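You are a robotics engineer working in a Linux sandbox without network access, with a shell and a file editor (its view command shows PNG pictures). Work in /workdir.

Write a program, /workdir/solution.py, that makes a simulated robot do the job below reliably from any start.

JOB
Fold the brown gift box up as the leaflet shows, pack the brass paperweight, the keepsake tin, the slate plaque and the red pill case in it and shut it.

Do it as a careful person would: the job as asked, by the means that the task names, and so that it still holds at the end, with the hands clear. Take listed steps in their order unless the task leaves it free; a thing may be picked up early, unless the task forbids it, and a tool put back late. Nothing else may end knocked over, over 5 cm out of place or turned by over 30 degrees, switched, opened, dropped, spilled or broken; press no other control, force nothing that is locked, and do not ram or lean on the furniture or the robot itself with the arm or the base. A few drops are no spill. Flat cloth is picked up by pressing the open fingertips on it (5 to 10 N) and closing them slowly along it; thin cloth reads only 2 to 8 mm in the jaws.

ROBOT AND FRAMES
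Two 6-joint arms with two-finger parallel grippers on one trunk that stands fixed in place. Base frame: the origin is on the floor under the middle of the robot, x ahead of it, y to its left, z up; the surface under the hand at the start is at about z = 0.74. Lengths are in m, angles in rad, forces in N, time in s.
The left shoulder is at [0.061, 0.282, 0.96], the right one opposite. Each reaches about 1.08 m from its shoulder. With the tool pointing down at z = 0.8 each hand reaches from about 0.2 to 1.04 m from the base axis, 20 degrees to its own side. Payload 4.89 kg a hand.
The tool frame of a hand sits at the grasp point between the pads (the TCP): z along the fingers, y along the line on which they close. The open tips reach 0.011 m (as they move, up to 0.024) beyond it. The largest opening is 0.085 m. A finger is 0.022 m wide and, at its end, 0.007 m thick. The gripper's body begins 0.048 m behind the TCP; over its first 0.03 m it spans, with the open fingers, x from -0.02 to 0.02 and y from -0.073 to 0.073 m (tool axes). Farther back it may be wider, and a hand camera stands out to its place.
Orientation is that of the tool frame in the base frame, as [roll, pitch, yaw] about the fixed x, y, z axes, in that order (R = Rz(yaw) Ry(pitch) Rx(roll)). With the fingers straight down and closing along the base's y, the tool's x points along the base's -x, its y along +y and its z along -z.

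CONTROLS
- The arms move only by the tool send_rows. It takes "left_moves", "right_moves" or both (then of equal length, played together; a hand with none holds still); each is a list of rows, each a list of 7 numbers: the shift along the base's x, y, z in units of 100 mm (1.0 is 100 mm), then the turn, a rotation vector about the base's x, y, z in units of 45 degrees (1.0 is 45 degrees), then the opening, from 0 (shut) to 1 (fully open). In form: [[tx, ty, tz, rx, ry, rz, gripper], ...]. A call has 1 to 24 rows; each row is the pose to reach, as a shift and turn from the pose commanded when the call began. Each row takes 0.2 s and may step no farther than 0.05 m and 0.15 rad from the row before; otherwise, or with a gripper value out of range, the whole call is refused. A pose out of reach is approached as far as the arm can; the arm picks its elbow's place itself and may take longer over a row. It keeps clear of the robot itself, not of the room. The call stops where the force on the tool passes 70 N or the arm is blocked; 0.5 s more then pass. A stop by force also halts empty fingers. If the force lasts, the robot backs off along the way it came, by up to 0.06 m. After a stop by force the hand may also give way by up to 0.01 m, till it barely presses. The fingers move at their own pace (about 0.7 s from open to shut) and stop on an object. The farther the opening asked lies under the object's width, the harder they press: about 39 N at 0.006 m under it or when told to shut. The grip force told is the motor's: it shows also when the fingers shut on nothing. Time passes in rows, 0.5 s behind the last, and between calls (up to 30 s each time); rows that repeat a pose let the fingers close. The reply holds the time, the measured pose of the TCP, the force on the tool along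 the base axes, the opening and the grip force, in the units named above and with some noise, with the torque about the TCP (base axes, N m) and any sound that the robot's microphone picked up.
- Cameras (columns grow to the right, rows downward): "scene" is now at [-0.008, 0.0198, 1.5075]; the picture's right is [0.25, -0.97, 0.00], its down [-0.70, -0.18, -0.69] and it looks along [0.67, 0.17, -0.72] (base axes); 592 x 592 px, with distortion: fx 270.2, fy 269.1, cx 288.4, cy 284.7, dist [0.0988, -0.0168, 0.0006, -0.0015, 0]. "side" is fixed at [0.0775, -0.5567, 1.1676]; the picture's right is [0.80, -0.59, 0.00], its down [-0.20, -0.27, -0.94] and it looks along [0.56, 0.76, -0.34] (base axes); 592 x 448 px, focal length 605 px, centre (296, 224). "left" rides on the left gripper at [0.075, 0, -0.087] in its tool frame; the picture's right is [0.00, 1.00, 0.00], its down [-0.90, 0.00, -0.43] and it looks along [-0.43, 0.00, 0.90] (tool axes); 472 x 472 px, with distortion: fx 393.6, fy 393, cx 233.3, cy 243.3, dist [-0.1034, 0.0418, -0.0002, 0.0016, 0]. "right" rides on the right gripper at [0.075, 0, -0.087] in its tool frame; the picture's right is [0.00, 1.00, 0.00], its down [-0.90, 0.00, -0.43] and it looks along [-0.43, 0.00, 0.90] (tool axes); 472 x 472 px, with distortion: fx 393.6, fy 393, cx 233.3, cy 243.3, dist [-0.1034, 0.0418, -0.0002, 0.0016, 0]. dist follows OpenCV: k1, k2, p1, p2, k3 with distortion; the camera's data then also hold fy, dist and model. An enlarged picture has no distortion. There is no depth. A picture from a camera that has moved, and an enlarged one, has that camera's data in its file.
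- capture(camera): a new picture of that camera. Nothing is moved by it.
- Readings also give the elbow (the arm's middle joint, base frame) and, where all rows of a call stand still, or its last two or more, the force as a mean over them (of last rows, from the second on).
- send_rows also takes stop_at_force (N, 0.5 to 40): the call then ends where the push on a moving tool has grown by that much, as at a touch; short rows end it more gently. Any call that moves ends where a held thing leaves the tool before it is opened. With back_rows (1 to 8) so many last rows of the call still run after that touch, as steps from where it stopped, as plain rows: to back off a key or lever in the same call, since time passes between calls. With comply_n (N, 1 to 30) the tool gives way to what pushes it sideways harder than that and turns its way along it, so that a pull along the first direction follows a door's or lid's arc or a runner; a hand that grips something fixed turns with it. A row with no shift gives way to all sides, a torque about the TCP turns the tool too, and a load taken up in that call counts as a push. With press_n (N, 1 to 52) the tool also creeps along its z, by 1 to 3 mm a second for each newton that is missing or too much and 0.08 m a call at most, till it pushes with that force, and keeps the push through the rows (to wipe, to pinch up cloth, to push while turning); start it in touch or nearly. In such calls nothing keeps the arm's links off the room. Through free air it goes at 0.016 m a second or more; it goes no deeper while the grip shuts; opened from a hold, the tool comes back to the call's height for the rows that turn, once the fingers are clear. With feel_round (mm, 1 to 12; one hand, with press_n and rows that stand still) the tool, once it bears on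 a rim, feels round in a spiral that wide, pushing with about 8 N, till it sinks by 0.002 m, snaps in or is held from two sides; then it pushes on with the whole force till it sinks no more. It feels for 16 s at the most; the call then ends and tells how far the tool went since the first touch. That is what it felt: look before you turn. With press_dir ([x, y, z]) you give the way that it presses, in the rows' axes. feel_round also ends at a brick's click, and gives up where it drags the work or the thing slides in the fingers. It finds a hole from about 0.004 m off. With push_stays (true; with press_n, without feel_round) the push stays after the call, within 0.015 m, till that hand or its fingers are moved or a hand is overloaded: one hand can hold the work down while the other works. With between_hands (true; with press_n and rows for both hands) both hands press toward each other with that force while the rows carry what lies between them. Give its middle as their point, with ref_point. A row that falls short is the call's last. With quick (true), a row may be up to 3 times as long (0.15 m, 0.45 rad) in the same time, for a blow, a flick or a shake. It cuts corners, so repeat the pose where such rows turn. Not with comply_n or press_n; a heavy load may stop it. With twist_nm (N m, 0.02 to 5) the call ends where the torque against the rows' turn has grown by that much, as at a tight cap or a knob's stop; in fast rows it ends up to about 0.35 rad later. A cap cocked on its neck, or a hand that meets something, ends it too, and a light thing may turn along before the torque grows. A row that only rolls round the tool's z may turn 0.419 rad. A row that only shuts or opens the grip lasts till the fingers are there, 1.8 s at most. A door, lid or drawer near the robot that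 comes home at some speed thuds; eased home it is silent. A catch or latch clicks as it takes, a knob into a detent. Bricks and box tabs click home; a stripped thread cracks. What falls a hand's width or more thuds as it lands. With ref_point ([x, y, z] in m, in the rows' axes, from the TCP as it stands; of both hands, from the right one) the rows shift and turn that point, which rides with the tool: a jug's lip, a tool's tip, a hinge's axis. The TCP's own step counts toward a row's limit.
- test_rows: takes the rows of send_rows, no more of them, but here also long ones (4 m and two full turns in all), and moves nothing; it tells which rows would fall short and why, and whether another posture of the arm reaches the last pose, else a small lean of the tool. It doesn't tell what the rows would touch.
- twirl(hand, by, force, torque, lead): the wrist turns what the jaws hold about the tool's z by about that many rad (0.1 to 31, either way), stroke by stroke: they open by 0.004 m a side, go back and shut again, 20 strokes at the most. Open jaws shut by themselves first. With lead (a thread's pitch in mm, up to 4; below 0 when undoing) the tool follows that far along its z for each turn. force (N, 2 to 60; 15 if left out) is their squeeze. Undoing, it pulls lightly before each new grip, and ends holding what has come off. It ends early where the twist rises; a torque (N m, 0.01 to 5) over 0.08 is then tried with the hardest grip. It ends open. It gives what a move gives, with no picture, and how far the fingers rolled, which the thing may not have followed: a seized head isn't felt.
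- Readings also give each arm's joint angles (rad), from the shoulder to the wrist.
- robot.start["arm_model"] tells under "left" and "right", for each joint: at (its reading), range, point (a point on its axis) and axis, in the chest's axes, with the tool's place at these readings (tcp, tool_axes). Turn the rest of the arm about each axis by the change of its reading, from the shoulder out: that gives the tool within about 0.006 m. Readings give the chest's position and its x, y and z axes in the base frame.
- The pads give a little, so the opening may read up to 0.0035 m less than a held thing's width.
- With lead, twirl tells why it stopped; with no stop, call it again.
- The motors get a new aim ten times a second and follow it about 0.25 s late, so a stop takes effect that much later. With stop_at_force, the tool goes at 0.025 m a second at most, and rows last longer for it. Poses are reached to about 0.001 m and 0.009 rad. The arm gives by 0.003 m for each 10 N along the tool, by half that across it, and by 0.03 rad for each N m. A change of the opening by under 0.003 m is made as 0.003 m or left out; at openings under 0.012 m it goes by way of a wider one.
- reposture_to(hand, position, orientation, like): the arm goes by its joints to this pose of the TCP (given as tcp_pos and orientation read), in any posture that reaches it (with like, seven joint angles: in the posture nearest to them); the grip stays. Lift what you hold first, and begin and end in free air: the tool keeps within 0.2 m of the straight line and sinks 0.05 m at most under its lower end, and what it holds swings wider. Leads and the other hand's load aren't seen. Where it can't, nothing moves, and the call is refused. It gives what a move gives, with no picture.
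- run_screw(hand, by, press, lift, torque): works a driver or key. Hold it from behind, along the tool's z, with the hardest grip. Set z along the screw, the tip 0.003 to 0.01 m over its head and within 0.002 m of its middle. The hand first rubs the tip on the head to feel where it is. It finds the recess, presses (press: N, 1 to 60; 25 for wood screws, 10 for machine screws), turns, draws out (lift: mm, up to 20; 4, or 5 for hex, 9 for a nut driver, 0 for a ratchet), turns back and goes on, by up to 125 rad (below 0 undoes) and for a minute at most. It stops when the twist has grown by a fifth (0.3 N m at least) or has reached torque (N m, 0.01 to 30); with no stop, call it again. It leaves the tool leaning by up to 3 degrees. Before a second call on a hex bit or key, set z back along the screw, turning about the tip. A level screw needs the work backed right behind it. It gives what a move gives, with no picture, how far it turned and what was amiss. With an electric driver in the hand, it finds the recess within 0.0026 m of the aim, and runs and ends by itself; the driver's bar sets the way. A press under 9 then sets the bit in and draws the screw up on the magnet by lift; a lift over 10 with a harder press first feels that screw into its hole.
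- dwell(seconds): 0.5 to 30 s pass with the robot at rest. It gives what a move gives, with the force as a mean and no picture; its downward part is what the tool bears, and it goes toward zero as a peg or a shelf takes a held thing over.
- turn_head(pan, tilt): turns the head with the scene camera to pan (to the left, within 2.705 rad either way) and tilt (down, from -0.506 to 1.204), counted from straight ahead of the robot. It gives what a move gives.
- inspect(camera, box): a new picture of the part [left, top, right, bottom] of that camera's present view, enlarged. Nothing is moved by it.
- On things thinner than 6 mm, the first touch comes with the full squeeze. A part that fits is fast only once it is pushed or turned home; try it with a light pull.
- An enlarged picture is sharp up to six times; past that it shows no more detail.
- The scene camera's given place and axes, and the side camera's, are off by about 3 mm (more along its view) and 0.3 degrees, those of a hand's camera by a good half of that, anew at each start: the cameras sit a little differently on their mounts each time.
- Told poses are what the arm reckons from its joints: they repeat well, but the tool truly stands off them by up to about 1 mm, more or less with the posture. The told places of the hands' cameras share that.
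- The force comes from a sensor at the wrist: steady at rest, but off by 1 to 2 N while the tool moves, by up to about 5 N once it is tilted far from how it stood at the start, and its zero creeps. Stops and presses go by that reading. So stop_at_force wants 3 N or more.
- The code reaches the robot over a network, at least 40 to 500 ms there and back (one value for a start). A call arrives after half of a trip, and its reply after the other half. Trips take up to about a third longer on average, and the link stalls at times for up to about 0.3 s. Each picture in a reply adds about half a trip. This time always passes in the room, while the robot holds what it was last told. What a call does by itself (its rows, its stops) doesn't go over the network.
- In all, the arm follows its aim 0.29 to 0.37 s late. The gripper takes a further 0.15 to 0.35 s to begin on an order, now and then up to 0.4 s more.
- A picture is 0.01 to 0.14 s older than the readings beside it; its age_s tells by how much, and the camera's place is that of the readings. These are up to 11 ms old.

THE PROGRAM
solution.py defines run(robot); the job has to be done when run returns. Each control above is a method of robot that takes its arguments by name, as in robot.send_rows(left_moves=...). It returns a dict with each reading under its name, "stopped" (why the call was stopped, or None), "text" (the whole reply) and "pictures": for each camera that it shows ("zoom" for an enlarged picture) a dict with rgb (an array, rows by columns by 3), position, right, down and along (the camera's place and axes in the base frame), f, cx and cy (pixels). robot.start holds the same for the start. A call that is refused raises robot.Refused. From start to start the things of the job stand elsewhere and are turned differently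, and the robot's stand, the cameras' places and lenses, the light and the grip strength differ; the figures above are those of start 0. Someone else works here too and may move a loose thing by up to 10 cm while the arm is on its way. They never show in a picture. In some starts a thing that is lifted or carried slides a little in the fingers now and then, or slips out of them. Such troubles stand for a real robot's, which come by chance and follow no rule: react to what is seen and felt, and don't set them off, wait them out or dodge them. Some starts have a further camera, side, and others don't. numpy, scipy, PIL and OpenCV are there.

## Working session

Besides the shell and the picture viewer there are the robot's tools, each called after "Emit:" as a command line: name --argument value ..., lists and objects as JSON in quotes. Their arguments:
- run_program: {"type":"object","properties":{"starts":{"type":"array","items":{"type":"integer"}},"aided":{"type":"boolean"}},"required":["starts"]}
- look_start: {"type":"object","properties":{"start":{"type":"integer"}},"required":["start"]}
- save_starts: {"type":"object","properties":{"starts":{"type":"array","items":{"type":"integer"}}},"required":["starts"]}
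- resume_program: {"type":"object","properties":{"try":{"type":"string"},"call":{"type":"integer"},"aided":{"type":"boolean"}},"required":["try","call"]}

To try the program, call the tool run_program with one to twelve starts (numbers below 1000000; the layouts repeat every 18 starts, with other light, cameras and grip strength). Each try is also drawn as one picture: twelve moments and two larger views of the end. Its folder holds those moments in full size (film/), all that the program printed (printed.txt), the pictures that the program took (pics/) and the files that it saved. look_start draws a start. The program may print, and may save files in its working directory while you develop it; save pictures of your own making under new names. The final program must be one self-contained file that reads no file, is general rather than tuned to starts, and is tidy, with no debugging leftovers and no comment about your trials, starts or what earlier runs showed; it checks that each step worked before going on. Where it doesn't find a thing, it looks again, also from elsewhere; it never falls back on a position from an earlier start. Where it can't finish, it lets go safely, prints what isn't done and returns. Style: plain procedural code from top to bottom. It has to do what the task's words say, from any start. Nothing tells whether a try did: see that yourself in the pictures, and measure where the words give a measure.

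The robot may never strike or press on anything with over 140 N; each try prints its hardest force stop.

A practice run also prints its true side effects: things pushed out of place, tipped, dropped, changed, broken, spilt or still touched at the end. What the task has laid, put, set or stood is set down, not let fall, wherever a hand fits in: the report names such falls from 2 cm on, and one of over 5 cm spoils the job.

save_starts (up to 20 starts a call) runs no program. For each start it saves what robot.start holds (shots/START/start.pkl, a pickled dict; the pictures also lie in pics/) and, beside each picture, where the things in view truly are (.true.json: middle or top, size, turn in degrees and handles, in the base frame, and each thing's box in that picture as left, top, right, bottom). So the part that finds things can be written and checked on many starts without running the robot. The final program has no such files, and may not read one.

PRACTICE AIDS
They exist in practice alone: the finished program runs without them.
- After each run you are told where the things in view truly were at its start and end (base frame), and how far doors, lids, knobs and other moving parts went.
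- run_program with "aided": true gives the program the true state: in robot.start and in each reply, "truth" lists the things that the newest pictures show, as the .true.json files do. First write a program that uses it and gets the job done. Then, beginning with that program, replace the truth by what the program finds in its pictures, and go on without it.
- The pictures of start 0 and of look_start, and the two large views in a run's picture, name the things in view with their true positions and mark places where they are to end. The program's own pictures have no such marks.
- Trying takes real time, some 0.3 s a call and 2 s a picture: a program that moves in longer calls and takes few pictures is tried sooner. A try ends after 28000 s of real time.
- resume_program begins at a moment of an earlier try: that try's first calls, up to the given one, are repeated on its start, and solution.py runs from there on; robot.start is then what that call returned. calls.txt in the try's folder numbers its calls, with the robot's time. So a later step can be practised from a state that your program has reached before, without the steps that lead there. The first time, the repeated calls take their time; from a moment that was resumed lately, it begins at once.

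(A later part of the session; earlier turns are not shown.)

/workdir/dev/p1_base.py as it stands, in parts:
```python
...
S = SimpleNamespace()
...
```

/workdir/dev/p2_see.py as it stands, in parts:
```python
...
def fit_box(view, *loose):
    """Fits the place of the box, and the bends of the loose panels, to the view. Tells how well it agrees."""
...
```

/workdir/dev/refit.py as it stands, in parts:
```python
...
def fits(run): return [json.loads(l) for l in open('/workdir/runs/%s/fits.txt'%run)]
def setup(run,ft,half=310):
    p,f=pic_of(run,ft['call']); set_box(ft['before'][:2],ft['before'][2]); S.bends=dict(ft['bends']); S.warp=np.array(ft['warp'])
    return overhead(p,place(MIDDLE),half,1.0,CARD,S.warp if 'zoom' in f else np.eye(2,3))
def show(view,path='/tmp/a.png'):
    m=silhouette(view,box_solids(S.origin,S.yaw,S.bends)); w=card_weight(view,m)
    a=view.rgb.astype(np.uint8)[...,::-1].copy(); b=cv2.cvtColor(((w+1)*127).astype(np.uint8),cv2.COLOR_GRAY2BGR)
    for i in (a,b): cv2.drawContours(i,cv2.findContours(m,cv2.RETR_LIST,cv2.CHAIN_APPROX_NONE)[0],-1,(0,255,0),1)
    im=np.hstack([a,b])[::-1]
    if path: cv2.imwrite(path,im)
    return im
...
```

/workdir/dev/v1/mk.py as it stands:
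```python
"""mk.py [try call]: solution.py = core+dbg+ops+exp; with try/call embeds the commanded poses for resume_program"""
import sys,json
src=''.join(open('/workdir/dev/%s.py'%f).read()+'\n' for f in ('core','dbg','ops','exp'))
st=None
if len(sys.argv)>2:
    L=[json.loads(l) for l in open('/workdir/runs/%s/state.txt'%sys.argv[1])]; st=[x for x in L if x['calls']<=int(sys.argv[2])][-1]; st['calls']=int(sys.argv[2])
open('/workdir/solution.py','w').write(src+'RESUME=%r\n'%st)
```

```bash
cd /workdir/dev; cat p3_prep.py p5_run.py dbg2.py mk.py
```

```text
# ---------------------------------------------------------------- handling the gifts

def reaches(s, xy):
    return norm(np.asarray(xy) - [60, -s * 420]) < 880


def radius(name):
    length, width, _, _ = GIFTS[name]
    return length / 2 if length == width else np.hypot(length, width) / 2


def in_box(xy):
    return bool(np.all(np.abs((xy - S.origin[:2]) @ S.axes[:2, :2]) < [86, 76]))


def grip_azimuth(s, name):
    """Oblong gifts are taken by their ends, round ones where the fingers have most room."""
    length, width, _, _ = GIFTS[name]
    xy, yaw = S.gifts[name]
    natural = -s * 100
    if length > width:
        return natural + wrapped(yaw + 90 - natural, 180)

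    def room(azimuth):
        fingers = [xy + k * (length / 2 + 14) * np.array([sin(azimuth), -cos(azimuth)]) for k in (1, -1)]
        free = [norm(f - p) - radius(other) for f in fingers for other, (p, _) in S.gifts.items() if other != name]
        if S.built and in_box(xy):
            free += [np.min([70, 55] - np.abs((f - S.origin[:2]) @ S.axes[:2, :2])) + 12 for f in fingers]
        return min([30] + free) - abs(azimuth - natural) / 100

    return max(range(natural - 80, natural + 91, 10), key=room)


def holds(s, name):
    return abs(gap(s) - GIFTS[name][0] + 1) < 4.5


def release(s, opening):
    move({s: [opened(S.aim[s], opening)]})
    move({s: [raised(s, 110)]})
    S.carrier = None


def pick_up(s, name):
    """Looks at the gift from close by and grips it. Gives the grip's azimuth, or None if it has no hold."""
    length, _, height, _ = GIFTS[name]
    xy, yaw = S.gifts[name]
    floor = CARD if S.built and in_box(xy) else 0
    azimuth, opening = grip_azimuth(s, name), length + (10 if floor else 16)
    look, height_on_way = upright(xy, 110, azimuth, opening), 200 if S.built else 130
    move({s: [raised(s, height_on_way), over(look, height_on_way), look]})
    view = hand_view(s, xy, 110, 0.7, floor + height)
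    match, xy, yaw = match_gift(view, name, norm(view.xy - xy) < 25, yaw + np.arange(-12, 13, 2))
    if match < 0.45:
        return None
    xy = xy - yawed(azimuth)[:2, :2] @ S.hand_error[s]
    S.gifts[name] = xy, yaw
    azimuth = grip_azimuth(s, name) if length > GIFTS[name][1] else azimuth
    grip = opened(upright(xy, floor + 4, azimuth, length), opening)
    move({s: [shifted(grip, [0, 0, 70 if floor else 30]), shifted(grip, [0, 0, 60 if floor else 22])]})
    if not move({s: [grip]}, stop_at_force=8):
        move({s: [shifted(S.aim[s], [0, 0, 2])]})
    move({s: [opened(S.aim[s], length - 8)]})
    if not holds(s, name):
        return release(s, opening)
    S.carrier = s
    return azimuth


def carry(s, name, azimuth, *stations):
    """Takes the gripped gift through the stations, each a place and a height. Lets go if it is lost on the way."""
    length = GIFTS[name][0]
    poses = [opened(upright(xy, z, azimuth, length), length - 8) for xy, z in stations]
    if move({s: [over(S.aim[s], poses[0][0][2] - TABLE)] + poses}) and holds(s, name):
        return True
    release(s, length + 6)
    return False


def set_down(s, name, xy, azimuth, height, floor):
    """Carries the gripped gift to xy at that height, and lowers it till it stands on the floor given."""
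    if not carry(s, name, azimuth, (xy, height), (xy, floor + 24)):
        return False
    low = shifted(S.aim[s], [0, 0, -22])
    move({s: [low]}, stop_at_force=5)
    stands = holds(s, name) and measured(s)[0][2] < low[0][2] + 10
    release(s, GIFTS[name][0] + 6)
    return stands


def needed_room(view):
    """The cells that the blank sweeps on its way to the work place, and those that the hands need there."""
    start, turn = place(MIDDLE)[:2], wrapped(WORK_YAW - S.yaw)
    via = TURNING_PLACE if abs(turn) > 12 else start
    stations = [(start + (via - start) * t, S.yaw) for t in np.linspace(0, 1, 10)]
    stations += [(via, S.yaw + turn * t) for t in np.linspace(0, 1, 30)]
    solids = [c for xy, yaw in stations for c in box_solids(xy - (yawed(yaw) @ MIDDLE)[:2], yaw, {})]
    hands = prism([(165, -215), (165, 335), (-165, 335), (-165, -215)], 1) @ yawed(WORK_YAW).T
    solids += [hands + [*xy, TABLE] for xy in (BODY_PLACE, LID_PLACE)]
    return grown(view, silhouette(view, solids), 15)


def set_aside(view, name, taken):
    """Puts the gift on the nearest spot of bare table outside the taken cells."""
    xy, _ = S.gifts[name]
    s = 1 if reaches(1, xy) else -1
    free = bare_table(view)
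    for p, _ in S.gifts.values():
        free |= norm(view.xy - p) < 55
    free = cv2.morphologyEx(free.astype(np.uint8), cv2.MORPH_CLOSE, np.ones((9, 9))) & silhouette(view, [S.table])
    free = ~grown(view, free == 0, radius(name)) & ~grown(view, taken, radius(name) + 4)
    free &= reaches(1, view.xy) & reaches(s, view.xy) & (view.xy[..., 0] > 330) & (view.xy[..., 1] < S.origin[1])
    for other, (p, _) in S.gifts.items():
        if other != name:
            free &= norm(view.xy - p) > radius(name) + radius(other) + 24
    if not free.any():
        return False
    goal = view.xy[free][np.argmin(norm(view.xy[free] - xy))]
    azimuth = pick_up(s, name)
    done = azimuth is not None and set_down(s, name, goal, azimuth, 30, 0)
    if done:
        S.gifts[name] = goal, S.gifts[name][1]
    if s < 0 or not done:
        stand_back(s)
    return done


def make_room():
    """Sets aside the gifts that lie in the way or beyond the right hand's reach."""
    for _ in range(7):
        view = find_gifts()
        taken = needed_room(view)
        hindering = [name for name, (xy, _) in S.gifts.items()
                     if norm(view.xy[taken] - xy).min() < radius(name) - 6 or not reaches(1, xy)]
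        if not hindering:
            return len(S.gifts) == len(GIFTS)
        for name in sorted(hindering, key=lambda name: (reaches(1, S.gifts[name][0]), S.gifts[name][0][1])):
            if not set_aside(view, name, taken):
                break
    return False


def put_in(name):
    """Brings the gift round the raised lid, looks once more where the box is, and sets it at its place there."""
    length, width, _, slot = GIFTS[name]
    u, v = (S.gifts[name][0] - S.origin[:2]) @ S.axes[:2, :2]
    azimuth = pick_up(1, name)
    if azimuth is None:
        return False
    if u > 130 or v > 130:
        if not carry(1, name, azimuth, (place((max(u, 200), v, 0)), 30), (place((200, min(v, 0), 0)), 30)):
            return False
        track_box('back wall')
    goal = place((*slot, 0))[:2]
    if not set_down(1, name, goal, S.yaw - (90 if length == width else 0), 74, CARD):
        return False
    S.gifts[name] = goal, S.yaw + 90
    S.packed.add(name)
    return True


def pack():
    """Packs the gifts; one that is lost on the way is sought and taken again."""
    for _ in range(12):
        view = find_gifts()
        track_box('back wall')
        S.packed = {name for name in S.packed if name not in S.gifts or in_box(S.gifts[name][0])}
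        left = [name for name in GIFTS if name in S.gifts and name not in S.packed]
        if not left:
            break
        for name in sorted(left, key=lambda name: not in_box(S.gifts[name][0])):
            if not reaches(1, S.gifts[name][0]):
                set_aside(view, name, needed_room(view))
                break
            if not put_in(name):
                break
    return all(name in S.packed or name in S.gifts and in_box(S.gifts[name][0]) for name in GIFTS)


# ---------------------------------------------------------------- laying the blank straight

def on_card(p):
    """Whether a fingertip at p lies well inside the flat blank."""
    return all(any(cv2.pointPolygonTest(np.float32(outline), (p[0] + 24 * cos(a), p[1] + 24 * sin(a)), True) > -2
                   for _, _, _, outline in PANELS.values()) for a in range(0, 360, 30))


def slide_blank(goal, turn):
    """Presses the flat blank and slides its middle to goal: with one hand, or with two where it is to turn."""
    start, yaw = place(MIDDLE)[:2], S.yaw
    line = np.array([cos(-90 - turn / 2 - yaw), sin(-90 - turn / 2 - yaw), 0])
    if turn:
        spots = {s: next(MIDDLE + s * r * line for r in range(150, 0, -5) if on_card(MIDDLE + s * r * line)) for s in HAND}
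    else:
        spots = {-1 if start[1] > 0 else 1: MIDDLE + 25 * unit([*(goal - start), 0]) @ S.axes}
    paths = {s: [] for s in spots}
    for t in np.linspace(0, 1, 2 + int(max(abs(turn) / 6, norm(goal - start) / 15))):
        set_box(start + (goal - start) * t - (yawed(yaw + turn * t) @ MIDDLE)[:2], yaw + turn * t)
        for s, p in spots.items():
            paths[s].append(pose((p[0], p[1], CARD), DOWN - s * line * (0.27 if turn else 0.1), s * line, dx=11))
    move({s: [raised(s, 70), over(path[0], 70), shifted(path[0], [0, 0, 4])] for s, path in paths.items()})
    move({s: [pressing(path[0], 11)] for s, path in paths.items()}, step=4)
    move({s: [pressing(q, 11) for q in path] + [pressing(path[-1], 11), over(path[-1], 40), over(path[-1], 90)]
          for s, path in paths.items()})
    set_box(start + (goal - start) * 0.9 - (yawed(yaw + turn * 0.8) @ MIDDLE)[:2], yaw + turn * 0.8)


def lay_straight():
    """Slides the blank to where it can turn, and turns its lid away from the robot."""
    for _ in range(14):
        turn = wrapped(WORK_YAW - S.yaw)
        goal = TURNING_PLACE if abs(turn) > 12 else BODY_PLACE + (yawed(WORK_YAW) @ MIDDLE)[:2]
        off = norm(goal - place(MIDDLE)[:2])
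        if abs(turn) < 4 and off < 12:
            return True
        if off > 75:
            park(*HAND)
            slide_blank(goal, 0)
        else:
            slide_blank(goal, np.clip(turn * 1.2 + 0.01, -58, 58))
        if off > 75:
            park(*HAND)
        if fit_box(head_view(place(MIDDLE), 330)) < 0.7 and not find_blank():
            return False
    return False


# ---------------------------------------------------------------- the job

def let_go():
    """Sets down what is carried, opens the jaws a little and lifts both hands away."""
    if S.carrier:
        move({S.carrier: [shifted(S.aim[S.carrier], [0, 0, TABLE + 20 - S.aim[S.carrier][0][2]])]}, stop_at_force=5)
        S.carrier = None
    move({s: [(*measured(s), gap(s) + 12 if gap(s) > 1.5 else 0)] for s in HAND})
    move({s: [raised(s, 160)] for s in HAND})
    park(*HAND)


def attempt(step, *arguments):
    """Tries a step up to three times, till its own check says that it has worked."""
    for _ in range(3):
        try:
            if step(*arguments):
                return True
        except (RuntimeError, S.robot.Refused) as trouble:
            print(f'{step.__name__}: {trouble}')
            let_go()
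    return False


def begin(robot):
    S.robot, S.reply = robot, robot.start
    S.aim = {s: (*measured(s), min(85.0, gap(s))) for s in HAND}
    S.hand_error = {s: np.zeros(2) for s in HAND}
    S.table, S.carrier, S.clicked, S.built, S.packed = None, None, False, False, set()


STEPS = [
    ('find the blank', find_blank),
    ('make room for it', make_room),
    ('lay it straight', lay_straight),
    ('check the room round it', make_room),
    ('measure it', calibrate),
    ('fold the right side', fold_side, 1),
    ('fold the left side', fold_side, -1),
    ('fold the left ears', fold_ears, -1),
    ('fold the right ears', fold_ears, 1),
    ('crease the inner wall', curl_front),
    ('crease the front wall', lift_front),
    ('lock the front wall', lock_front),
    ('crease the back wall', crease_back),
    ('bend the left wing', fold_wing, -1),
    ('bend the right wing', fold_wing, 1),
    ('bend the flap', fold_flap),
    ('set the body down', lower_body),
    ('pack the gifts', pack),
    ('shut the lid', shut),
]


def run(robot):
    begin(robot)
    done = 0
    try:
        while done < len(STEPS) and attempt(*STEPS[done][1:]):
            done += 1
        let_go()
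    except (RuntimeError, robot.Refused) as trouble:
        print(f'The hands could not be drawn back: {trouble}')
    if done < len(STEPS):
        print('Not done: ' + ', '.join(step[0] for step in STEPS[done:]) + '.')
    else:
        print('The box is folded, packed and shut.')

# ================= debug layer (not part of the final program)
import sys, json, pickle, base64, time
np.set_printoptions(suppress=True,precision=1,linewidth=200)
SHORT={'front wall':'F','wall top':'T','inner wall':'I','back wall':'B','right side':'RS','left side':'LS','right front ear':'rf','left front ear':'lf','right back ear':'rb','left back ear':'lb','lid':'L','lid flap':'FL','right lid wing':'rw','left lid wing':'lw'}
MINE={'lid flap':'flap','right lid wing':'right wing','left lid wing':'left wing'}
D=SimpleNamespace(calls=0,A={},T={},fresh={},off=False,quiet=False)
def log(*a):
    s=' '.join(map(str,a))
    if D.off: print(s)
    else: open('log.txt','a').write(s+'\n')
def true_box():
    T=D.fresh; a=[]; b=[]
    if 'box' not in T: return None
    G=dict(RS=(86.5,0),LS=(-86.5,0),F=(0,-76.5),B=(0,76.5)) if T['box']['tilt']<=3 else dict(B=(0,76.5),L=(0,128.3),FL=(0,270),rw=(82,199),lw=(-82,199))
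    for k,n in SHORT.items():
        if k in T and n in G: a.append(G[n]); b.append(np.array(T[k]['pivot'][:2])*1e3)
    if T['box']['tilt']<=3: a.append([0,0]); b.append(np.array(T['box']['centre'][:2])*1e3)
    if not a: return None
    a=np.array(a); b=np.array(b); am=a.mean(0); bm=b.mean(0); H=(a-am).T@(b-bm)
    yaw=np.degrees(np.arctan2(H[0,1]-H[1,0],H[0,0]+H[1,1])) if len(a)>3 else T['box']['yaw']
    return bm-yawed(yaw)[:2,:2]@am,yaw
def caller():
    f=sys._getframe(2); names=[]
    while f and len(names)<1:
        if f.f_code.co_name not in ('move','wait','<lambda>','call','head_view','hand_view','<dictcomp>','<listcomp>','track_box','work','both'): names.append('%s:%d'%(f.f_code.co_name,f.f_lineno-f.f_code.co_firstlineno))
        f=f.f_back
    return names[0]
def save_state():
    if D.off: return
    st={k:v for k,v in vars(S).items() if k not in ('robot','reply','picture')}
    if 'lens' in st: st['lens']={k:(np.zeros(v.shape[:2]+(0,)) if k=='rgb' else v) for k,v in st['lens'].items() if k!='truth'}
    pickle.dump((D.calls,st),open('state.pkl','ab'))
class Spy:
    def __init__(s,r): s.r=r; s.start=r.start; s.Refused=r.Refused
    def __getattr__(s,name):
        def call(**k):
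            save_state(); r=getattr(s.r,name)(**k); D.calls+=1
            if r.get('truth') is not None:
                D.fresh={x['name'].replace('brown gift box ','').replace('brown gift box','box'):x for x in r['truth']}; D.T.update(D.fresh)
            if name in ('send_rows','dwell'):
                ch=[]
                for key,n in SHORT.items():
                    if key in D.fresh and abs(D.fresh[key]['now']-D.A.get(n,0))>1.9: D.A[n]=D.fresh[key]['now']; ch.append('%s=%.0f'%(n,D.A[n]))
                tb=true_box()
                if tb is not None and (not hasattr(D,'tb') or norm(tb[0]-D.tb[0])>1.6 or abs(wrapped(tb[1]-D.tb[1]))>1): D.tb=tb; ch.append('@%.0f,%.0f,%.0f'%(*tb[0],tb[1]))
                tl=D.fresh.get('box',{}).get('tilt',0)
                if 'box' in D.fresh and abs(tl-D.A.get('tilt',0))>2.5: D.A['tilt']=tl; ch.append('tilt%d'%tl)
                if caller()[:4] in ('pick','carr','lock','crea'): ch.append('g%.0f/%.0f'%(r['left_opening']*1e3,r['right_opening']*1e3))
                ax=getattr(S,'axes',np.eye(3)); f=[h[0].upper()+'%.0f,%.0f,%.0f'%tuple(ax.T@r[h+'_ft_force']) for h in ('left','right') if norm(r[h+'_ft_force'])>2.5]
                snd=[l.strip() for l in r['text'].split('\n') if l.startswith('heard') or 'out of reach' in l or 'would meet' in l]
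                st=['!!'+str(r['stopped'])[:90]] if r['stopped'] else []
                log('#%d t%.0f %s'%(D.calls,r['clock'],caller()),*ch,*f,*[x[:160] for x in snd],*st,s.r.contacts() if D.off else '')
            return r
        return call
_fit_box=fit_box
def fit_box(view,*loose,**k):
    before=(*S.origin[:2],S.yaw); t=time.process_time(); a=_fit_box(view,*loose,**k); tb=true_box()
    e='err %s %.1f'%(S.axes[:2,:2].T@(S.origin[:2]-tb[0]),wrapped(S.yaw-tb[1])) if tb else ''
    inv={MINE.get(k,k):k for k in SHORT}; inv['floor']='back wall'
    log('  fit#%d %.1f,%.1f,%.1f moved %s a=%.2f'%(D.calls,*S.origin[:2],S.yaw,np.array([*S.origin[:2],S.yaw])-before,a),e,*['%s=%.0f(%s)'%(SHORT[inv[n]],S.bends[n],D.fresh.get(inv[n],{}).get('now')) for n in loose])
    if not D.off: open('fits.txt','a').write(json.dumps(dict(call=D.calls,before=before,loose=loose,bends=S.bends,warp=S.warp.tolist(),true=tb and [*tb[0],tb[1]],now={MINE.get(k,k):D.fresh[k]['now'] for k in SHORT if k in D.fresh}))+'\n')
    return a
_begin=begin
def begin(robot):
    _begin(Spy(robot))
    if RESUME:
        D.calls,st=pickle.loads(base64.b64decode(RESUME)); vars(S).update(st)
_attempt=attempt
def attempt(step,*a):
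    log('== %s %s #%d'%(step.__name__,a or '',D.calls))
    def w(*a):
        try: r=step(*a)
        except Exception as e: log('  EXC',repr(e)[:150]); raise
        if not r: log('  FAILED')
        return r
    w.__name__=step.__name__
    return _attempt(w,*a)
_match=match_gift
def match_gift(view,name,*a):
    m,xy,yaw=_match(view,name,*a); t=D.fresh.get(name)
    log('  gift#%d %s %.2f'%(D.calls,name.split()[-1],m),xy is not None and xy.round(),*(['err',xy-np.array(t['centre'][:2])*1e3,wrapped(yaw-t['yaw'],180)*(GIFTS[name][0]>GIFTS[name][1]),'z%d'%(t['centre'][2]*1e3-740)] if t and xy is not None else []))
    return m,xy,yaw
"""mk.py exp.py [try call]: solution.py = parts + debug layer + experiment; mk.py final: the parts alone"""
import sys,glob,pickle,base64
src=''.join(open(f).read() for f in sorted(glob.glob('/workdir/dev/p[0-9]_*.py')))
if sys.argv[1]!='final':
    st=None
    if len(sys.argv)>3:
        f=open('/workdir/runs/%s/state.pkl'%sys.argv[2],'rb')
        while True:
            try: x=pickle.load(f)
            except EOFError: break
            if x[0]<=int(sys.argv[3]): st=x
        st=base64.b64encode(pickle.dumps((int(sys.argv[3]),st[1]))).decode()
    src+=open('/workdir/dev/dbg2.py').read()+(open('/workdir/dev/'+sys.argv[1]).read() if sys.argv[1]!='log' else '')+'\nRESUME=%r\n'%st
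open('/workdir/solution.py','w').write(src.rstrip('\n')+'\n')
```

```bash
cd /workdir/runs; sed -n '/== fold_flap/,$p' 039_start9/log.txt | head -70 | cut -c1-260
```

```text
== fold_flap  #271
  fit#272 465.5,59.2,-90.9 moved [0.  0.2 0. ] a=0.77 err [-1.8 -6. ] -0.5 B=36(34.4) B=1(34.4)
#273 t560 fold_flap:4 L-3,2,31 
#274 t564 nudge_up:3 L-4,2,31 
#275 t565 nudge_up:5 L-3,3,30 R2,1,6 
#276 t566 nudge_up:7 L-3,3,31 R1,3,6 
#277 t568 nudge_up:8 L-3,3,30 
#278 t569 nudge_up:10 L-3,2,31 
#279 t570 nudge_up:5 L-3,3,30 R3,2,4 
#280 t571 nudge_up:7 L-3,2,30 R0,3,5 
#281 t573 nudge_up:8 L-3,3,30 
#282 t574 nudge_up:10 L-3,2,31 
#283 t575 nudge_up:5 L-3,3,30 R2,2,6 
#284 t576 nudge_up:7 L-3,3,30 R1,3,5 
#285 t578 nudge_up:8 L-3,2,30 
#286 t579 nudge_up:10 L-3,2,30 
#287 t580 nudge_up:5 L-3,3,30 R-0,2,5 
#288 t581 nudge_up:7 L-3,3,30 R0,3,5 
#289 t583 nudge_up:8 L-3,3,30 
#290 t584 nudge_up:10 L-3,2,31 
#291 t585 nudge_up:13 L-3,3,30 
#292 t588 push_up:2 @469,58,-91 L-1,-2,31 
#293 t591 overbend:4 L-1,-2,31 
#294 t598 overbend:5 L-1,-2,31 
#295 t602 overbend:6 L-1,-2,30 
#296 t605 fold_flap:8 L-1,-2,31 
#297 t608 park:5 L-1,-2,31 
  fit#298 461.2,57.8,-90.8 moved [-4.2 -1.5  0.2] a=0.78 err [ 0.2 -7.4] 0.1 FL=4(1.1)
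  FAILED
  fit#299 461.8,57.8,-90.8 moved [0.5 0.  0. ] a=0.78 err [ 0.2 -6.9] 0.1 B=36(33.8) B=1(33.8)
#300 t612 fold_flap:4 L-0,-2,31 
#301 t616 nudge_up:3 L-1,-1,31 
#302 t617 nudge_up:5 L-1,-1,30 R1,0,5 
#303 t618 nudge_up:7 L-1,-1,31 R1,2,5 
#304 t620 nudge_up:8 L-1,-2,31 
#305 t622 nudge_up:10 L-1,-2,31 
#306 t623 nudge_up:5 L-1,-2,31 R1,3,6 
#307 t624 nudge_up:7 L-1,-1,31 R0,3,6 
#308 t626 nudge_up:8 L-1,-2,31 
#309 t627 nudge_up:10 L-1,-2,31 
#310 t628 nudge_up:5 L-1,-1,30 R0,2,6 
#311 t629 nudge_up:7 L-1,-1,30 R0,3,6 
#312 t631 nudge_up:8 L-1,-1,30 
#313 t632 nudge_up:10 L-1,-2,31 
#314 t633 nudge_up:5 L-1,-1,30 R-0,3,6 
#315 t634 nudge_up:7 L-1,-1,30 R0,4,6 
#316 t636 nudge_up:8 L-1,-1,30 
#317 t637 nudge_up:10 L-1,-2,31 
#318 t638 nudge_up:13 L-1,-1,30 R1,-1,4 
#319 t641 push_up:2 L-1,-1,30 
#320 t643 overbend:4 L-1,-1,31 
#321 t651 overbend:5 L-1,-2,31 
#322 t654 overbend:6 L-1,-2,31 
#323 t657 fold_flap:8 L-1,-1,31 
#324 t661 park:5 L-1,-2,30 
  fit#325 461.5,57.8,-90.8 moved [-0.2  0.   0. ] a=0.78 err [ 0.2 -7.2] 0.1 FL=2(0.0)
  FAILED
  fit#326 462.0,57.8,-90.8 moved [0.5 0.  0. ] a=0.78 err [ 0.2 -6.7] 0.1 B=36(33.8) B=1(33.8)
#327 t664 fold_flap:4 L-0,-1,30 
#328 t668 nudge_up:3 L-1,-1,31 
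#329 t670 nudge_up:5 L-0,-1,30 R1,-1,6 
#330 t671 nudge_up:7 L-0,-1,30 R0,2,5 
#331 t673 nudge_up:8 L-1,-1,30 
#332 t674 nudge_up:10 L-0,-1,31 
#333 t676 nudge_up:5 L-0,-1,30 R0,3,6 
#334 t677 nudge_up:7 L-0,-1,30 R0,4,6 
#335 t678 nudge_up:8 L-0,-1,31 
#336 t680 nudge_up:10 L-0,-2,31 
#337 t681 nudge_up:5 L-0,-1,31 R0,3,6 
#338 t682 nudge_up:7 L-0,-1,30 R1,3,6 
```

```bash
cd /workdir/runs; for s in 9 13 38 11 16 17 19; do echo "--- $s"; sed -n '/== crease_back/,/== lower_body/p' 039_start$s/log.txt | grep -E "fit#|==|FAILED|EXC|!!" | cut -c1-200 | head -22; done
```

```text
--- 9
== crease_back  #202
  fit#204 469.2,59.5,-90.8 moved [ 0.  -0.2  0. ] a=0.88 err [-1.  -1.9] -0.3 B=0(-0.0) B=0(-0.0)
  fit#207 469.5,59.0,-90.7 moved [ 0.2 -0.5  0.2] a=0.88 err [-0.3 -1.6] -0.0 B=0(-0.0) B=0(-0.0)
  fit#216 466.8,59.0,-90.8 moved [-2.8  0.  -0.1] a=0.88 err [ 1.3 -4.7] 0.2 B=36(34.8) B=1(34.8)
== fold_wing (-1,) #216
  fit#217 466.8,59.5,-90.8 moved [ 0.   0.5 -0.1] a=0.88 err [ 0.8 -4.7] 0.1 B=36(34.8) B=1(34.8)
  fit#241 465.8,57.8,-90.8 moved [-1.  -1.8  0. ] a=0.87 err [-0.1 -5.7] -0.1 lw=9(5.2)
  FAILED
  fit#242 465.8,57.5,-90.8 moved [ 0.  -0.2  0. ] a=0.87 err [ 0.2 -5.7] -0.1 B=36(34.4) B=1(34.4)
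  fit#254 465.8,58.0,-90.8 moved [0.  0.5 0. ] a=0.88 err [-0.7 -5.5] -0.2 lw=56(52.2)
== fold_wing (1,) #254
  fit#259 465.5,58.5,-90.9 moved [-0.2  0.5 -0.1] a=0.78 err [-1.2 -5.8] -0.3 B=36(34.4) B=1(34.4)
  fit#271 465.5,59.0,-90.9 moved [0.  0.5 0. ] a=0.78 err [-1.6 -6. ] -0.5 rw=54(51.7)
== fold_flap  #271
  fit#272 465.5,59.2,-90.9 moved [0.  0.2 0. ] a=0.77 err [-1.8 -6. ] -0.5 B=36(34.4) B=1(34.4)
  fit#298 461.2,57.8,-90.8 moved [-4.2 -1.5  0.2] a=0.78 err [ 0.2 -7.4] 0.1 FL=4(1.1)
  FAILED
  fit#299 461.8,57.8,-90.8 moved [0.5 0.  0. ] a=0.78 err [ 0.2 -6.9] 0.1 B=36(33.8) B=1(33.8)
  fit#325 461.5,57.8,-90.8 moved [-0.2  0.   0. ] a=0.78 err [ 0.2 -7.2] 0.1 FL=2(0.0)
  FAILED
  fit#326 462.0,57.8,-90.8 moved [0.5 0.  0. ] a=0.78 err [ 0.2 -6.7] 0.1 B=36(33.8) B=1(33.8)
  fit#352 462.0,57.5,-90.8 moved [ 0.  -0.2  0. ] a=0.78 err [ 0.8 -6.9] 0.2 FL=3(0.0)
--- 13
== crease_back  #225
  fit#227 468.8,60.0,-89.9 moved [0.  0.  0.1] a=0.87 err [-0.4 -0.9] -0.2 B=0(-0.0) B=0(-0.0)
  fit#230 468.8,60.2,-90.0 moved [ 0.   0.2 -0.1] a=0.87 err [-0.6 -0.9] -0.3 B=0(-0.0) B=0(-0.0)
  fit#239 466.2,60.5,-90.2 moved [-2.5  0.2 -0.2] a=0.87 err [-0.2 -3.4] -0.3 B=36(34.9) B=0(34.9)
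== fold_wing (-1,) #239
  fit#240 466.5,60.5,-90.2 moved [0.2 0.  0. ] a=0.87 err [-0.2 -3.1] -0.3 B=36(34.9) B=0(34.9)
  fit#256 466.5,59.5,-90.2 moved [ 0. -1.  0.] a=0.88 err [-0.5 -3.1] -0.2 lw=56(51.5)
== fold_wing (1,) #256
  fit#261 466.8,59.0,-89.9 moved [ 0.2 -0.5  0.3] a=0.77 err [-0.3 -2.9] -0.1 B=36(34.8) B=0(34.8)
  fit#277 467.0,58.8,-89.8 moved [ 0.2 -0.2  0.1] a=0.77 err [ 1.  -2.6] 0.0 rw=54(52.0)
== fold_flap  #277
  fit#278 466.5,58.8,-89.8 moved [-0.5  0.   0. ] a=0.76 err [ 1.  -3.1] 0.0 B=36(34.8) B=0(34.8)
  fit#304 466.0,58.8,-89.8 moved [-0.5  0.   0. ] a=0.77 err [ 0.8 -3.4] 0.1 FL=2(1.2)
  FAILED
  fit#305 466.5,58.8,-89.8 moved [0.5 0.  0. ] a=0.77 err [ 0.8 -2.9] 0.1 B=36(34.7) B=0(34.7)
  fit#331 466.5,58.8,-89.8 moved [0. 0. 0.] a=0.77 err [ 0.8 -2.9] 0.1 FL=2(0.9)
  FAILED
  fit#332 466.5,58.8,-89.8 moved [0. 0. 0.] a=0.76 err [ 0.8 -2.9] 0.1 B=36(34.7) B=0(34.7)
  fit#358 465.8,58.5,-89.8 moved [-0.8 -0.2  0. ] a=0.77 err [ 1.5 -3.5] 0.2 FL=4(1.1)
  FAILED
--- 38
== crease_back  #140
  fit#142 468.8,58.2,-90.5 moved [-0.5  0.5 -0.1] a=0.91 err [-1.6 -2.6] -0.1 B=0(-0.0) B=0(-0.0)
  fit#145 469.2,58.2,-90.5 moved [0.5 0.  0. ] a=0.90 err [-1.6 -2.1] -0.1 B=0(-0.0) B=0(-0.0)
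  fit#154 465.2,58.8,-90.5 moved [-4.   0.5  0. ] a=0.87 err [-0.5 -6.2] 0.2 B=36(34.3) B=1(34.3)
== fold_wing (-1,) #154
  fit#155 465.2,58.8,-90.7 moved [ 0.   0.  -0.2] a=0.87 err [-0.5 -6.2] 0.1 B=36(34.3) B=1(34.3)
  fit#175 464.2,58.2,-90.7 moved [-1.  -0.5  0. ] a=0.86 err [-2.4 -7.2] -0.1 lw=56(50.3)
== fold_wing (1,) #175
  fit#180 465.0,58.2,-90.6 moved [0.8 0.  0.1] a=0.80 err [-2.4 -6.5] -0.0 B=36(34.0) B=1(34.0)
  fit#192 464.0,57.2,-89.9 moved [-1.  -1.   0.7] a=0.79 err [-1.3 -7.2] 0.1 rw=55(52.2)
== fold_flap  #192
  fit#193 464.0,57.2,-89.9 moved [0. 0. 0.] a=0.79 err [-1.3 -7.2] 0.1 B=36(33.7) B=1(33.7)
  fit#219 463.8,57.5,-89.9 moved [-0.2  0.2  0. ] a=0.79 err [-1.5 -7.5] 0.1 FL=0(0.0)
  FAILED
  fit#220 463.8,57.0,-89.9 moved [ 0.  -0.5  0. ] a=0.79 err [-1.  -7.5] 0.1 B=36(33.7) B=1(33.7)
  fit#246 463.8,57.0,-89.9 moved [0. 0. 0.] a=0.79 err [-1.  -7.5] 0.1 FL=1(0.0)
  FAILED
  fit#247 463.8,57.0,-89.9 moved [0. 0. 0.] a=0.79 err [-1.  -7.5] 0.1 B=36(33.7) B=1(33.7)
  fit#273 463.8,57.0,-89.9 moved [0. 0. 0.] a=0.79 err [-2.  -7.5] 0.1 FL=1(0.0)
  FAILED
--- 11
== crease_back  #264
  fit#266 469.5,60.5,-90.0 moved [-0.2  0.   0. ] a=0.86 err [-0.  -0.4] -0.1 B=0(-0.0) B=0(-0.0)
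  fit#269 469.5,60.5,-89.9 moved [0.  0.  0.1] a=0.85 err [-0.  -0.4] -0.0 B=0(-0.0) B=0(-0.0)
  fit#278 467.5,60.0,-89.9 moved [-2.  -0.5  0. ] a=0.88 err [ 1.  -2.1] 0.1 B=36(35.1) B=0(35.1)
== fold_wing (-1,) #278
  fit#279 467.8,60.0,-89.9 moved [0.2 0.  0. ] a=0.87 err [ 1.  -1.9] 0.1 B=36(35.1) B=0(35.1)
  fit#291 467.5,60.0,-90.1 moved [-0.2  0.  -0.2] a=0.88 err [ 0.3 -2.1] 0.1 lw=55(51.3)
== fold_wing (1,) #291
  fit#296 467.8,60.0,-90.0 moved [0.2 0.  0.1] a=0.77 err [ 0.3 -1.9] 0.2 B=36(35.1) B=0(35.1)
  fit#308 467.5,59.2,-89.6 moved [-0.2 -0.8  0.4] a=0.77 err [ 1.5 -2.2] 0.2 rw=56(51.6)
== fold_flap  #308
  fit#309 467.5,59.5,-89.7 moved [ 0.   0.2 -0.1] a=0.76 err [ 1.2 -2.1] 0.1 B=36(34.9) B=0(34.9)
  fit#323 462.5,60.0,-90.2 moved [-5.   0.5 -0.5] a=0.77 err [ 1.1 -4.1] 0.0 FL=100(102.6)
== lower_body  #323
--- 16
== crease_back  #197
  fit#199 471.0,60.2,-90.0 moved [0. 0. 0.] a=0.88 err [-0.7  0.9] 0.1 B=0(-0.0) B=0(-0.0)
  fit#202 471.0,60.8,-90.2 moved [ 0.   0.5 -0.2] a=0.88 err [-1.2  0.9] -0.1 B=0(-0.0) B=0(-0.0)
  fit#211 471.0,61.5,-90.4 moved [ 0.   0.8 -0.2] a=0.90 err [-1.   0.5] -0.0 B=34(34.4) B=0(34.4)
== fold_wing (-1,) #211
  fit#212 471.0,61.2,-90.4 moved [ 0.  -0.2  0. ] a=0.89 err [-0.7  0.6] -0.0 B=34(34.4) B=0(34.4)
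  fit#224 471.0,60.8,-90.4 moved [ 0.  -0.5  0. ] a=0.89 err [-1.   0.5] 0.1 lw=55(51.1)
== fold_wing (1,) #224
  fit#229 471.0,59.8,-90.2 moved [ 0.  -1.   0.2] a=0.80 err [0.  0.6] 0.3 B=34(34.3) B=0(34.3)
  fit#241 470.2,61.2,-90.1 moved [-0.8  1.5  0.1] a=0.79 err [-1.3  0. ] -0.1 rw=52(51.2)
== fold_flap  #241
  fit#242 470.2,61.5,-90.1 moved [0.  0.2 0. ] a=0.79 err [-1.5  0. ] -0.1 B=34(34.2) B=0(34.2)
  fit#268 468.0,60.8,-90.1 moved [-2.2 -0.8  0. ] a=0.80 err [-0.2 -0.4] 0.3 FL=102(102.5)
== lower_body  #268
--- 17
== crease_back  #167
  fit#169 469.0,61.2,-90.6 moved [-0.5  0.2  0. ] a=0.88 err [-1.6 -1.4] -0.2 B=0(-0.0) B=0(-0.0)
  fit#172 469.5,61.2,-90.6 moved [0.5 0.  0. ] a=0.86 err [-1.6 -0.9] -0.2 B=0(-0.0) B=0(-0.0)
  fit#181 469.0,60.8,-90.5 moved [-0.5 -0.5  0.1] a=0.88 err [ 0.  -1.4] 0.0 B=35(34.5) B=0(34.5)
== fold_wing (-1,) #181
  fit#182 469.0,60.8,-90.5 moved [0. 0. 0.] a=0.87 err [ 0.  -1.4] 0.0 B=35(34.5) B=0(34.5)
  fit#194 469.0,60.8,-90.5 moved [0. 0. 0.] a=0.87 err [-0.5 -1.5] 0.1 lw=55(52.1)
== fold_wing (1,) #194
  fit#199 468.5,59.8,-90.1 moved [-0.5 -1.   0.4] a=0.77 err [ 0.4 -1.9] 0.4 B=35(34.5) B=0(34.5)
  fit#211 468.5,60.8,-89.9 moved [0.  1.  0.2] a=0.77 err [-0.2 -1.9] 0.5 rw=52(52.7)
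== fold_flap  #211
  fit#212 468.8,60.8,-89.9 moved [0.2 0.  0. ] a=0.77 err [-0.2 -1.7] 0.5 B=35(34.5) B=0(34.5)
  fit#226 465.8,60.8,-90.0 moved [-3.   0.  -0.1] a=0.77 err [ 0.4 -2.9] 0.6 FL=102(102.6)
== lower_body  #226
--- 19
== crease_back  #174
  fit#176 471.0,60.2,-90.5 moved [-0.5  1.2 -0.4] a=0.88 err [-2.   1.1] -0.4 B=0(-0.0) B=0(-0.0)
  fit#179 471.0,60.2,-90.5 moved [0. 0. 0.] a=0.87 err [-2.   1.1] -0.4 B=0(-0.0) B=0(-0.0)
  fit#188 471.8,60.8,-90.5 moved [0.8 0.5 0. ] a=0.89 err [-1.3  1.3] -0.1 B=35(35.2) B=0(35.2)
== fold_wing (-1,) #188
  fit#189 471.8,60.2,-90.5 moved [ 0.  -0.5  0. ] a=0.89 err [-0.8  1.3] -0.1 B=35(35.2) B=0(35.2)
  fit#201 471.0,59.2,-90.5 moved [-0.8 -1.   0. ] a=0.89 err [-0.7  0.6] -0.1 lw=53(51.1)
== fold_wing (1,) #201
  fit#206 471.0,58.8,-90.2 moved [ 0.  -0.5  0.3] a=0.80 err [-0.2  0.6] 0.2 B=35(35.0) B=0(35.0)
  fit#218 470.0,59.0,-90.1 moved [-1.   0.2  0.1] a=0.78 err [0.3 0.4] 0.1 rw=54(51.8)
== fold_flap  #218
  fit#219 469.8,59.5,-90.1 moved [-0.2  0.5  0. ] a=0.79 err [-0.2  0.1] 0.1 B=36(34.8) B=0(34.8)
  fit#233 466.8,59.0,-90.1 moved [-3.  -0.5  0. ] a=0.78 err [ 0.8 -1.7] 0.4 FL=102(102.6)
== lower_body  #233
```

```bash
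cd /workdir; cat dev/refit.py; ls runs/039_start9 runs/039_start9/pics | head -50
```

```text
import sys,glob,json; sys.path.insert(0,'/workdir/dev')
import util
for f in sorted(glob.glob('/workdir/dev/p[0-9]_*.py')): exec(compile(open(f).read(),f,'exec'))
np.set_printoptions(suppress=True,precision=1,linewidth=200)
def pic_of(run,call):
    cs=[int(l.split()[0]) for l in open('/workdir/runs/%s/calls.txt'%run) if l.split()[-1] in('capture','inspect')]
    fs=sorted((x for x in glob.glob('/workdir/runs/%s/pics/*.png'%run) if '/000_' not in x),key=lambda x:int(x.split('/')[-1].split('_')[0]))
    f=fs[cs.index(call)-len(cs)]; p=util.load(f)
    for k in ('position','right','down','along'): p[k]=np.array(p[k])
    return p,f
def fits(run): return [json.loads(l) for l in open('/workdir/runs/%s/fits.txt'%run)]
def setup(run,ft,half=310):
    p,f=pic_of(run,ft['call']); set_box(ft['before'][:2],ft['before'][2]); S.bends=dict(ft['bends']); S.warp=np.array(ft['warp'])
    return overhead(p,place(MIDDLE),half,1.0,CARD,S.warp if 'zoom' in f else np.eye(2,3))
def show(view,path='/tmp/a.png'):
    m=silhouette(view,box_solids(S.origin,S.yaw,S.bends)); w=card_weight(view,m)
    a=view.rgb.astype(np.uint8)[...,::-1].copy(); b=cv2.cvtColor(((w+1)*127).astype(np.uint8),cv2.COLOR_GRAY2BGR)
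    for i in (a,b): cv2.drawContours(i,cv2.findContours(m,cv2.RETR_LIST,cv2.CHAIN_APPROX_NONE)[0],-1,(0,255,0),1)
    im=np.hstack([a,b])[::-1]
    if path: cv2.imwrite(path,im)
    return im
if __name__=='__main__':
  import time
  for run in sys.argv[1:]:
    for ft in fits(run):
        if ft['loose']:
            v=setup(run,ft); t=time.time()
            for n in ft['loose']: S.bends[n]=0
            a=fit_box(v,*ft['loose'])
            print(run,ft['call'],'%.2f'%a,S.origin[:2]-ft['true'][:2] if ft['true'] else '',[(n,round(S.bends[n]),ft['now'].get(n)) for n in ft['loose']],'%.1fs'%(time.time()-t))
runs/039_start9:
calls.txt
film
film.png
fits.txt
log.txt
pics
printed.txt
solution.py
state.pkl

runs/039_start9/pics:
000_left.json
000_left.png
000_right.json
000_right.png
000_scene.json
000_scene.png
000_side.json
000_side.png
003_scene.json
003_scene.png
004_zoom.json
004_zoom.png
006_zoom.json
006_zoom.png
009_right.json
009_right.png
020_right.json
020_right.png
030_zoom.json
030_zoom.png
033_right.json
033_right.png
044_right.json
044_right.png
056_zoom.json
056_zoom.png
064_zoom.json
064_zoom.png
070_zoom.json
070_zoom.png
075_zoom.json
075_zoom.png
080_zoom.json
080_zoom.png
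082_zoom.json
082_zoom.png
085_zoom.json
085_zoom.png
```

```bash
cd /workdir; cat > /tmp/a.py <<'E'
import sys; sys.argv=['x']; __name__='x'
exec(open('/workdir/dev/refit.py').read())
ims=[]
for run,call in (('039_start38',145),('039_start38',193),('039_start9',272)):
    ft=[f for f in fits(run) if f['call']==call][0]
    v=setup(run,ft); a=fit_box(v,*ft['loose']); print(a,S.origin,ft['true'],S.warp)
    ims.append(show(v,None))
cv2.imwrite('/tmp/a.png',np.vstack(ims))
E
python3 /tmp/a.py
```

```text
0.9029328 [469.2  58.2 740. ] [471.37539690130956, 56.6232124894613, -90.36912964525563] [[ 1.  -0.   6.5]
 [-0.   1.   0.3]]
0.78736055 [464.   57.2 740. ] [471.23999999999995, 55.999999999999986, -90.0] [[ 1.  -0.   6.5]
 [-0.   1.   0.3]]
0.77421457 [465.5  59.2 740. ] [471.44522921000714, 57.351145607642316, -90.44349056978801] [[1.  0.  5. ]
 [0.  1.  3.2]]
```

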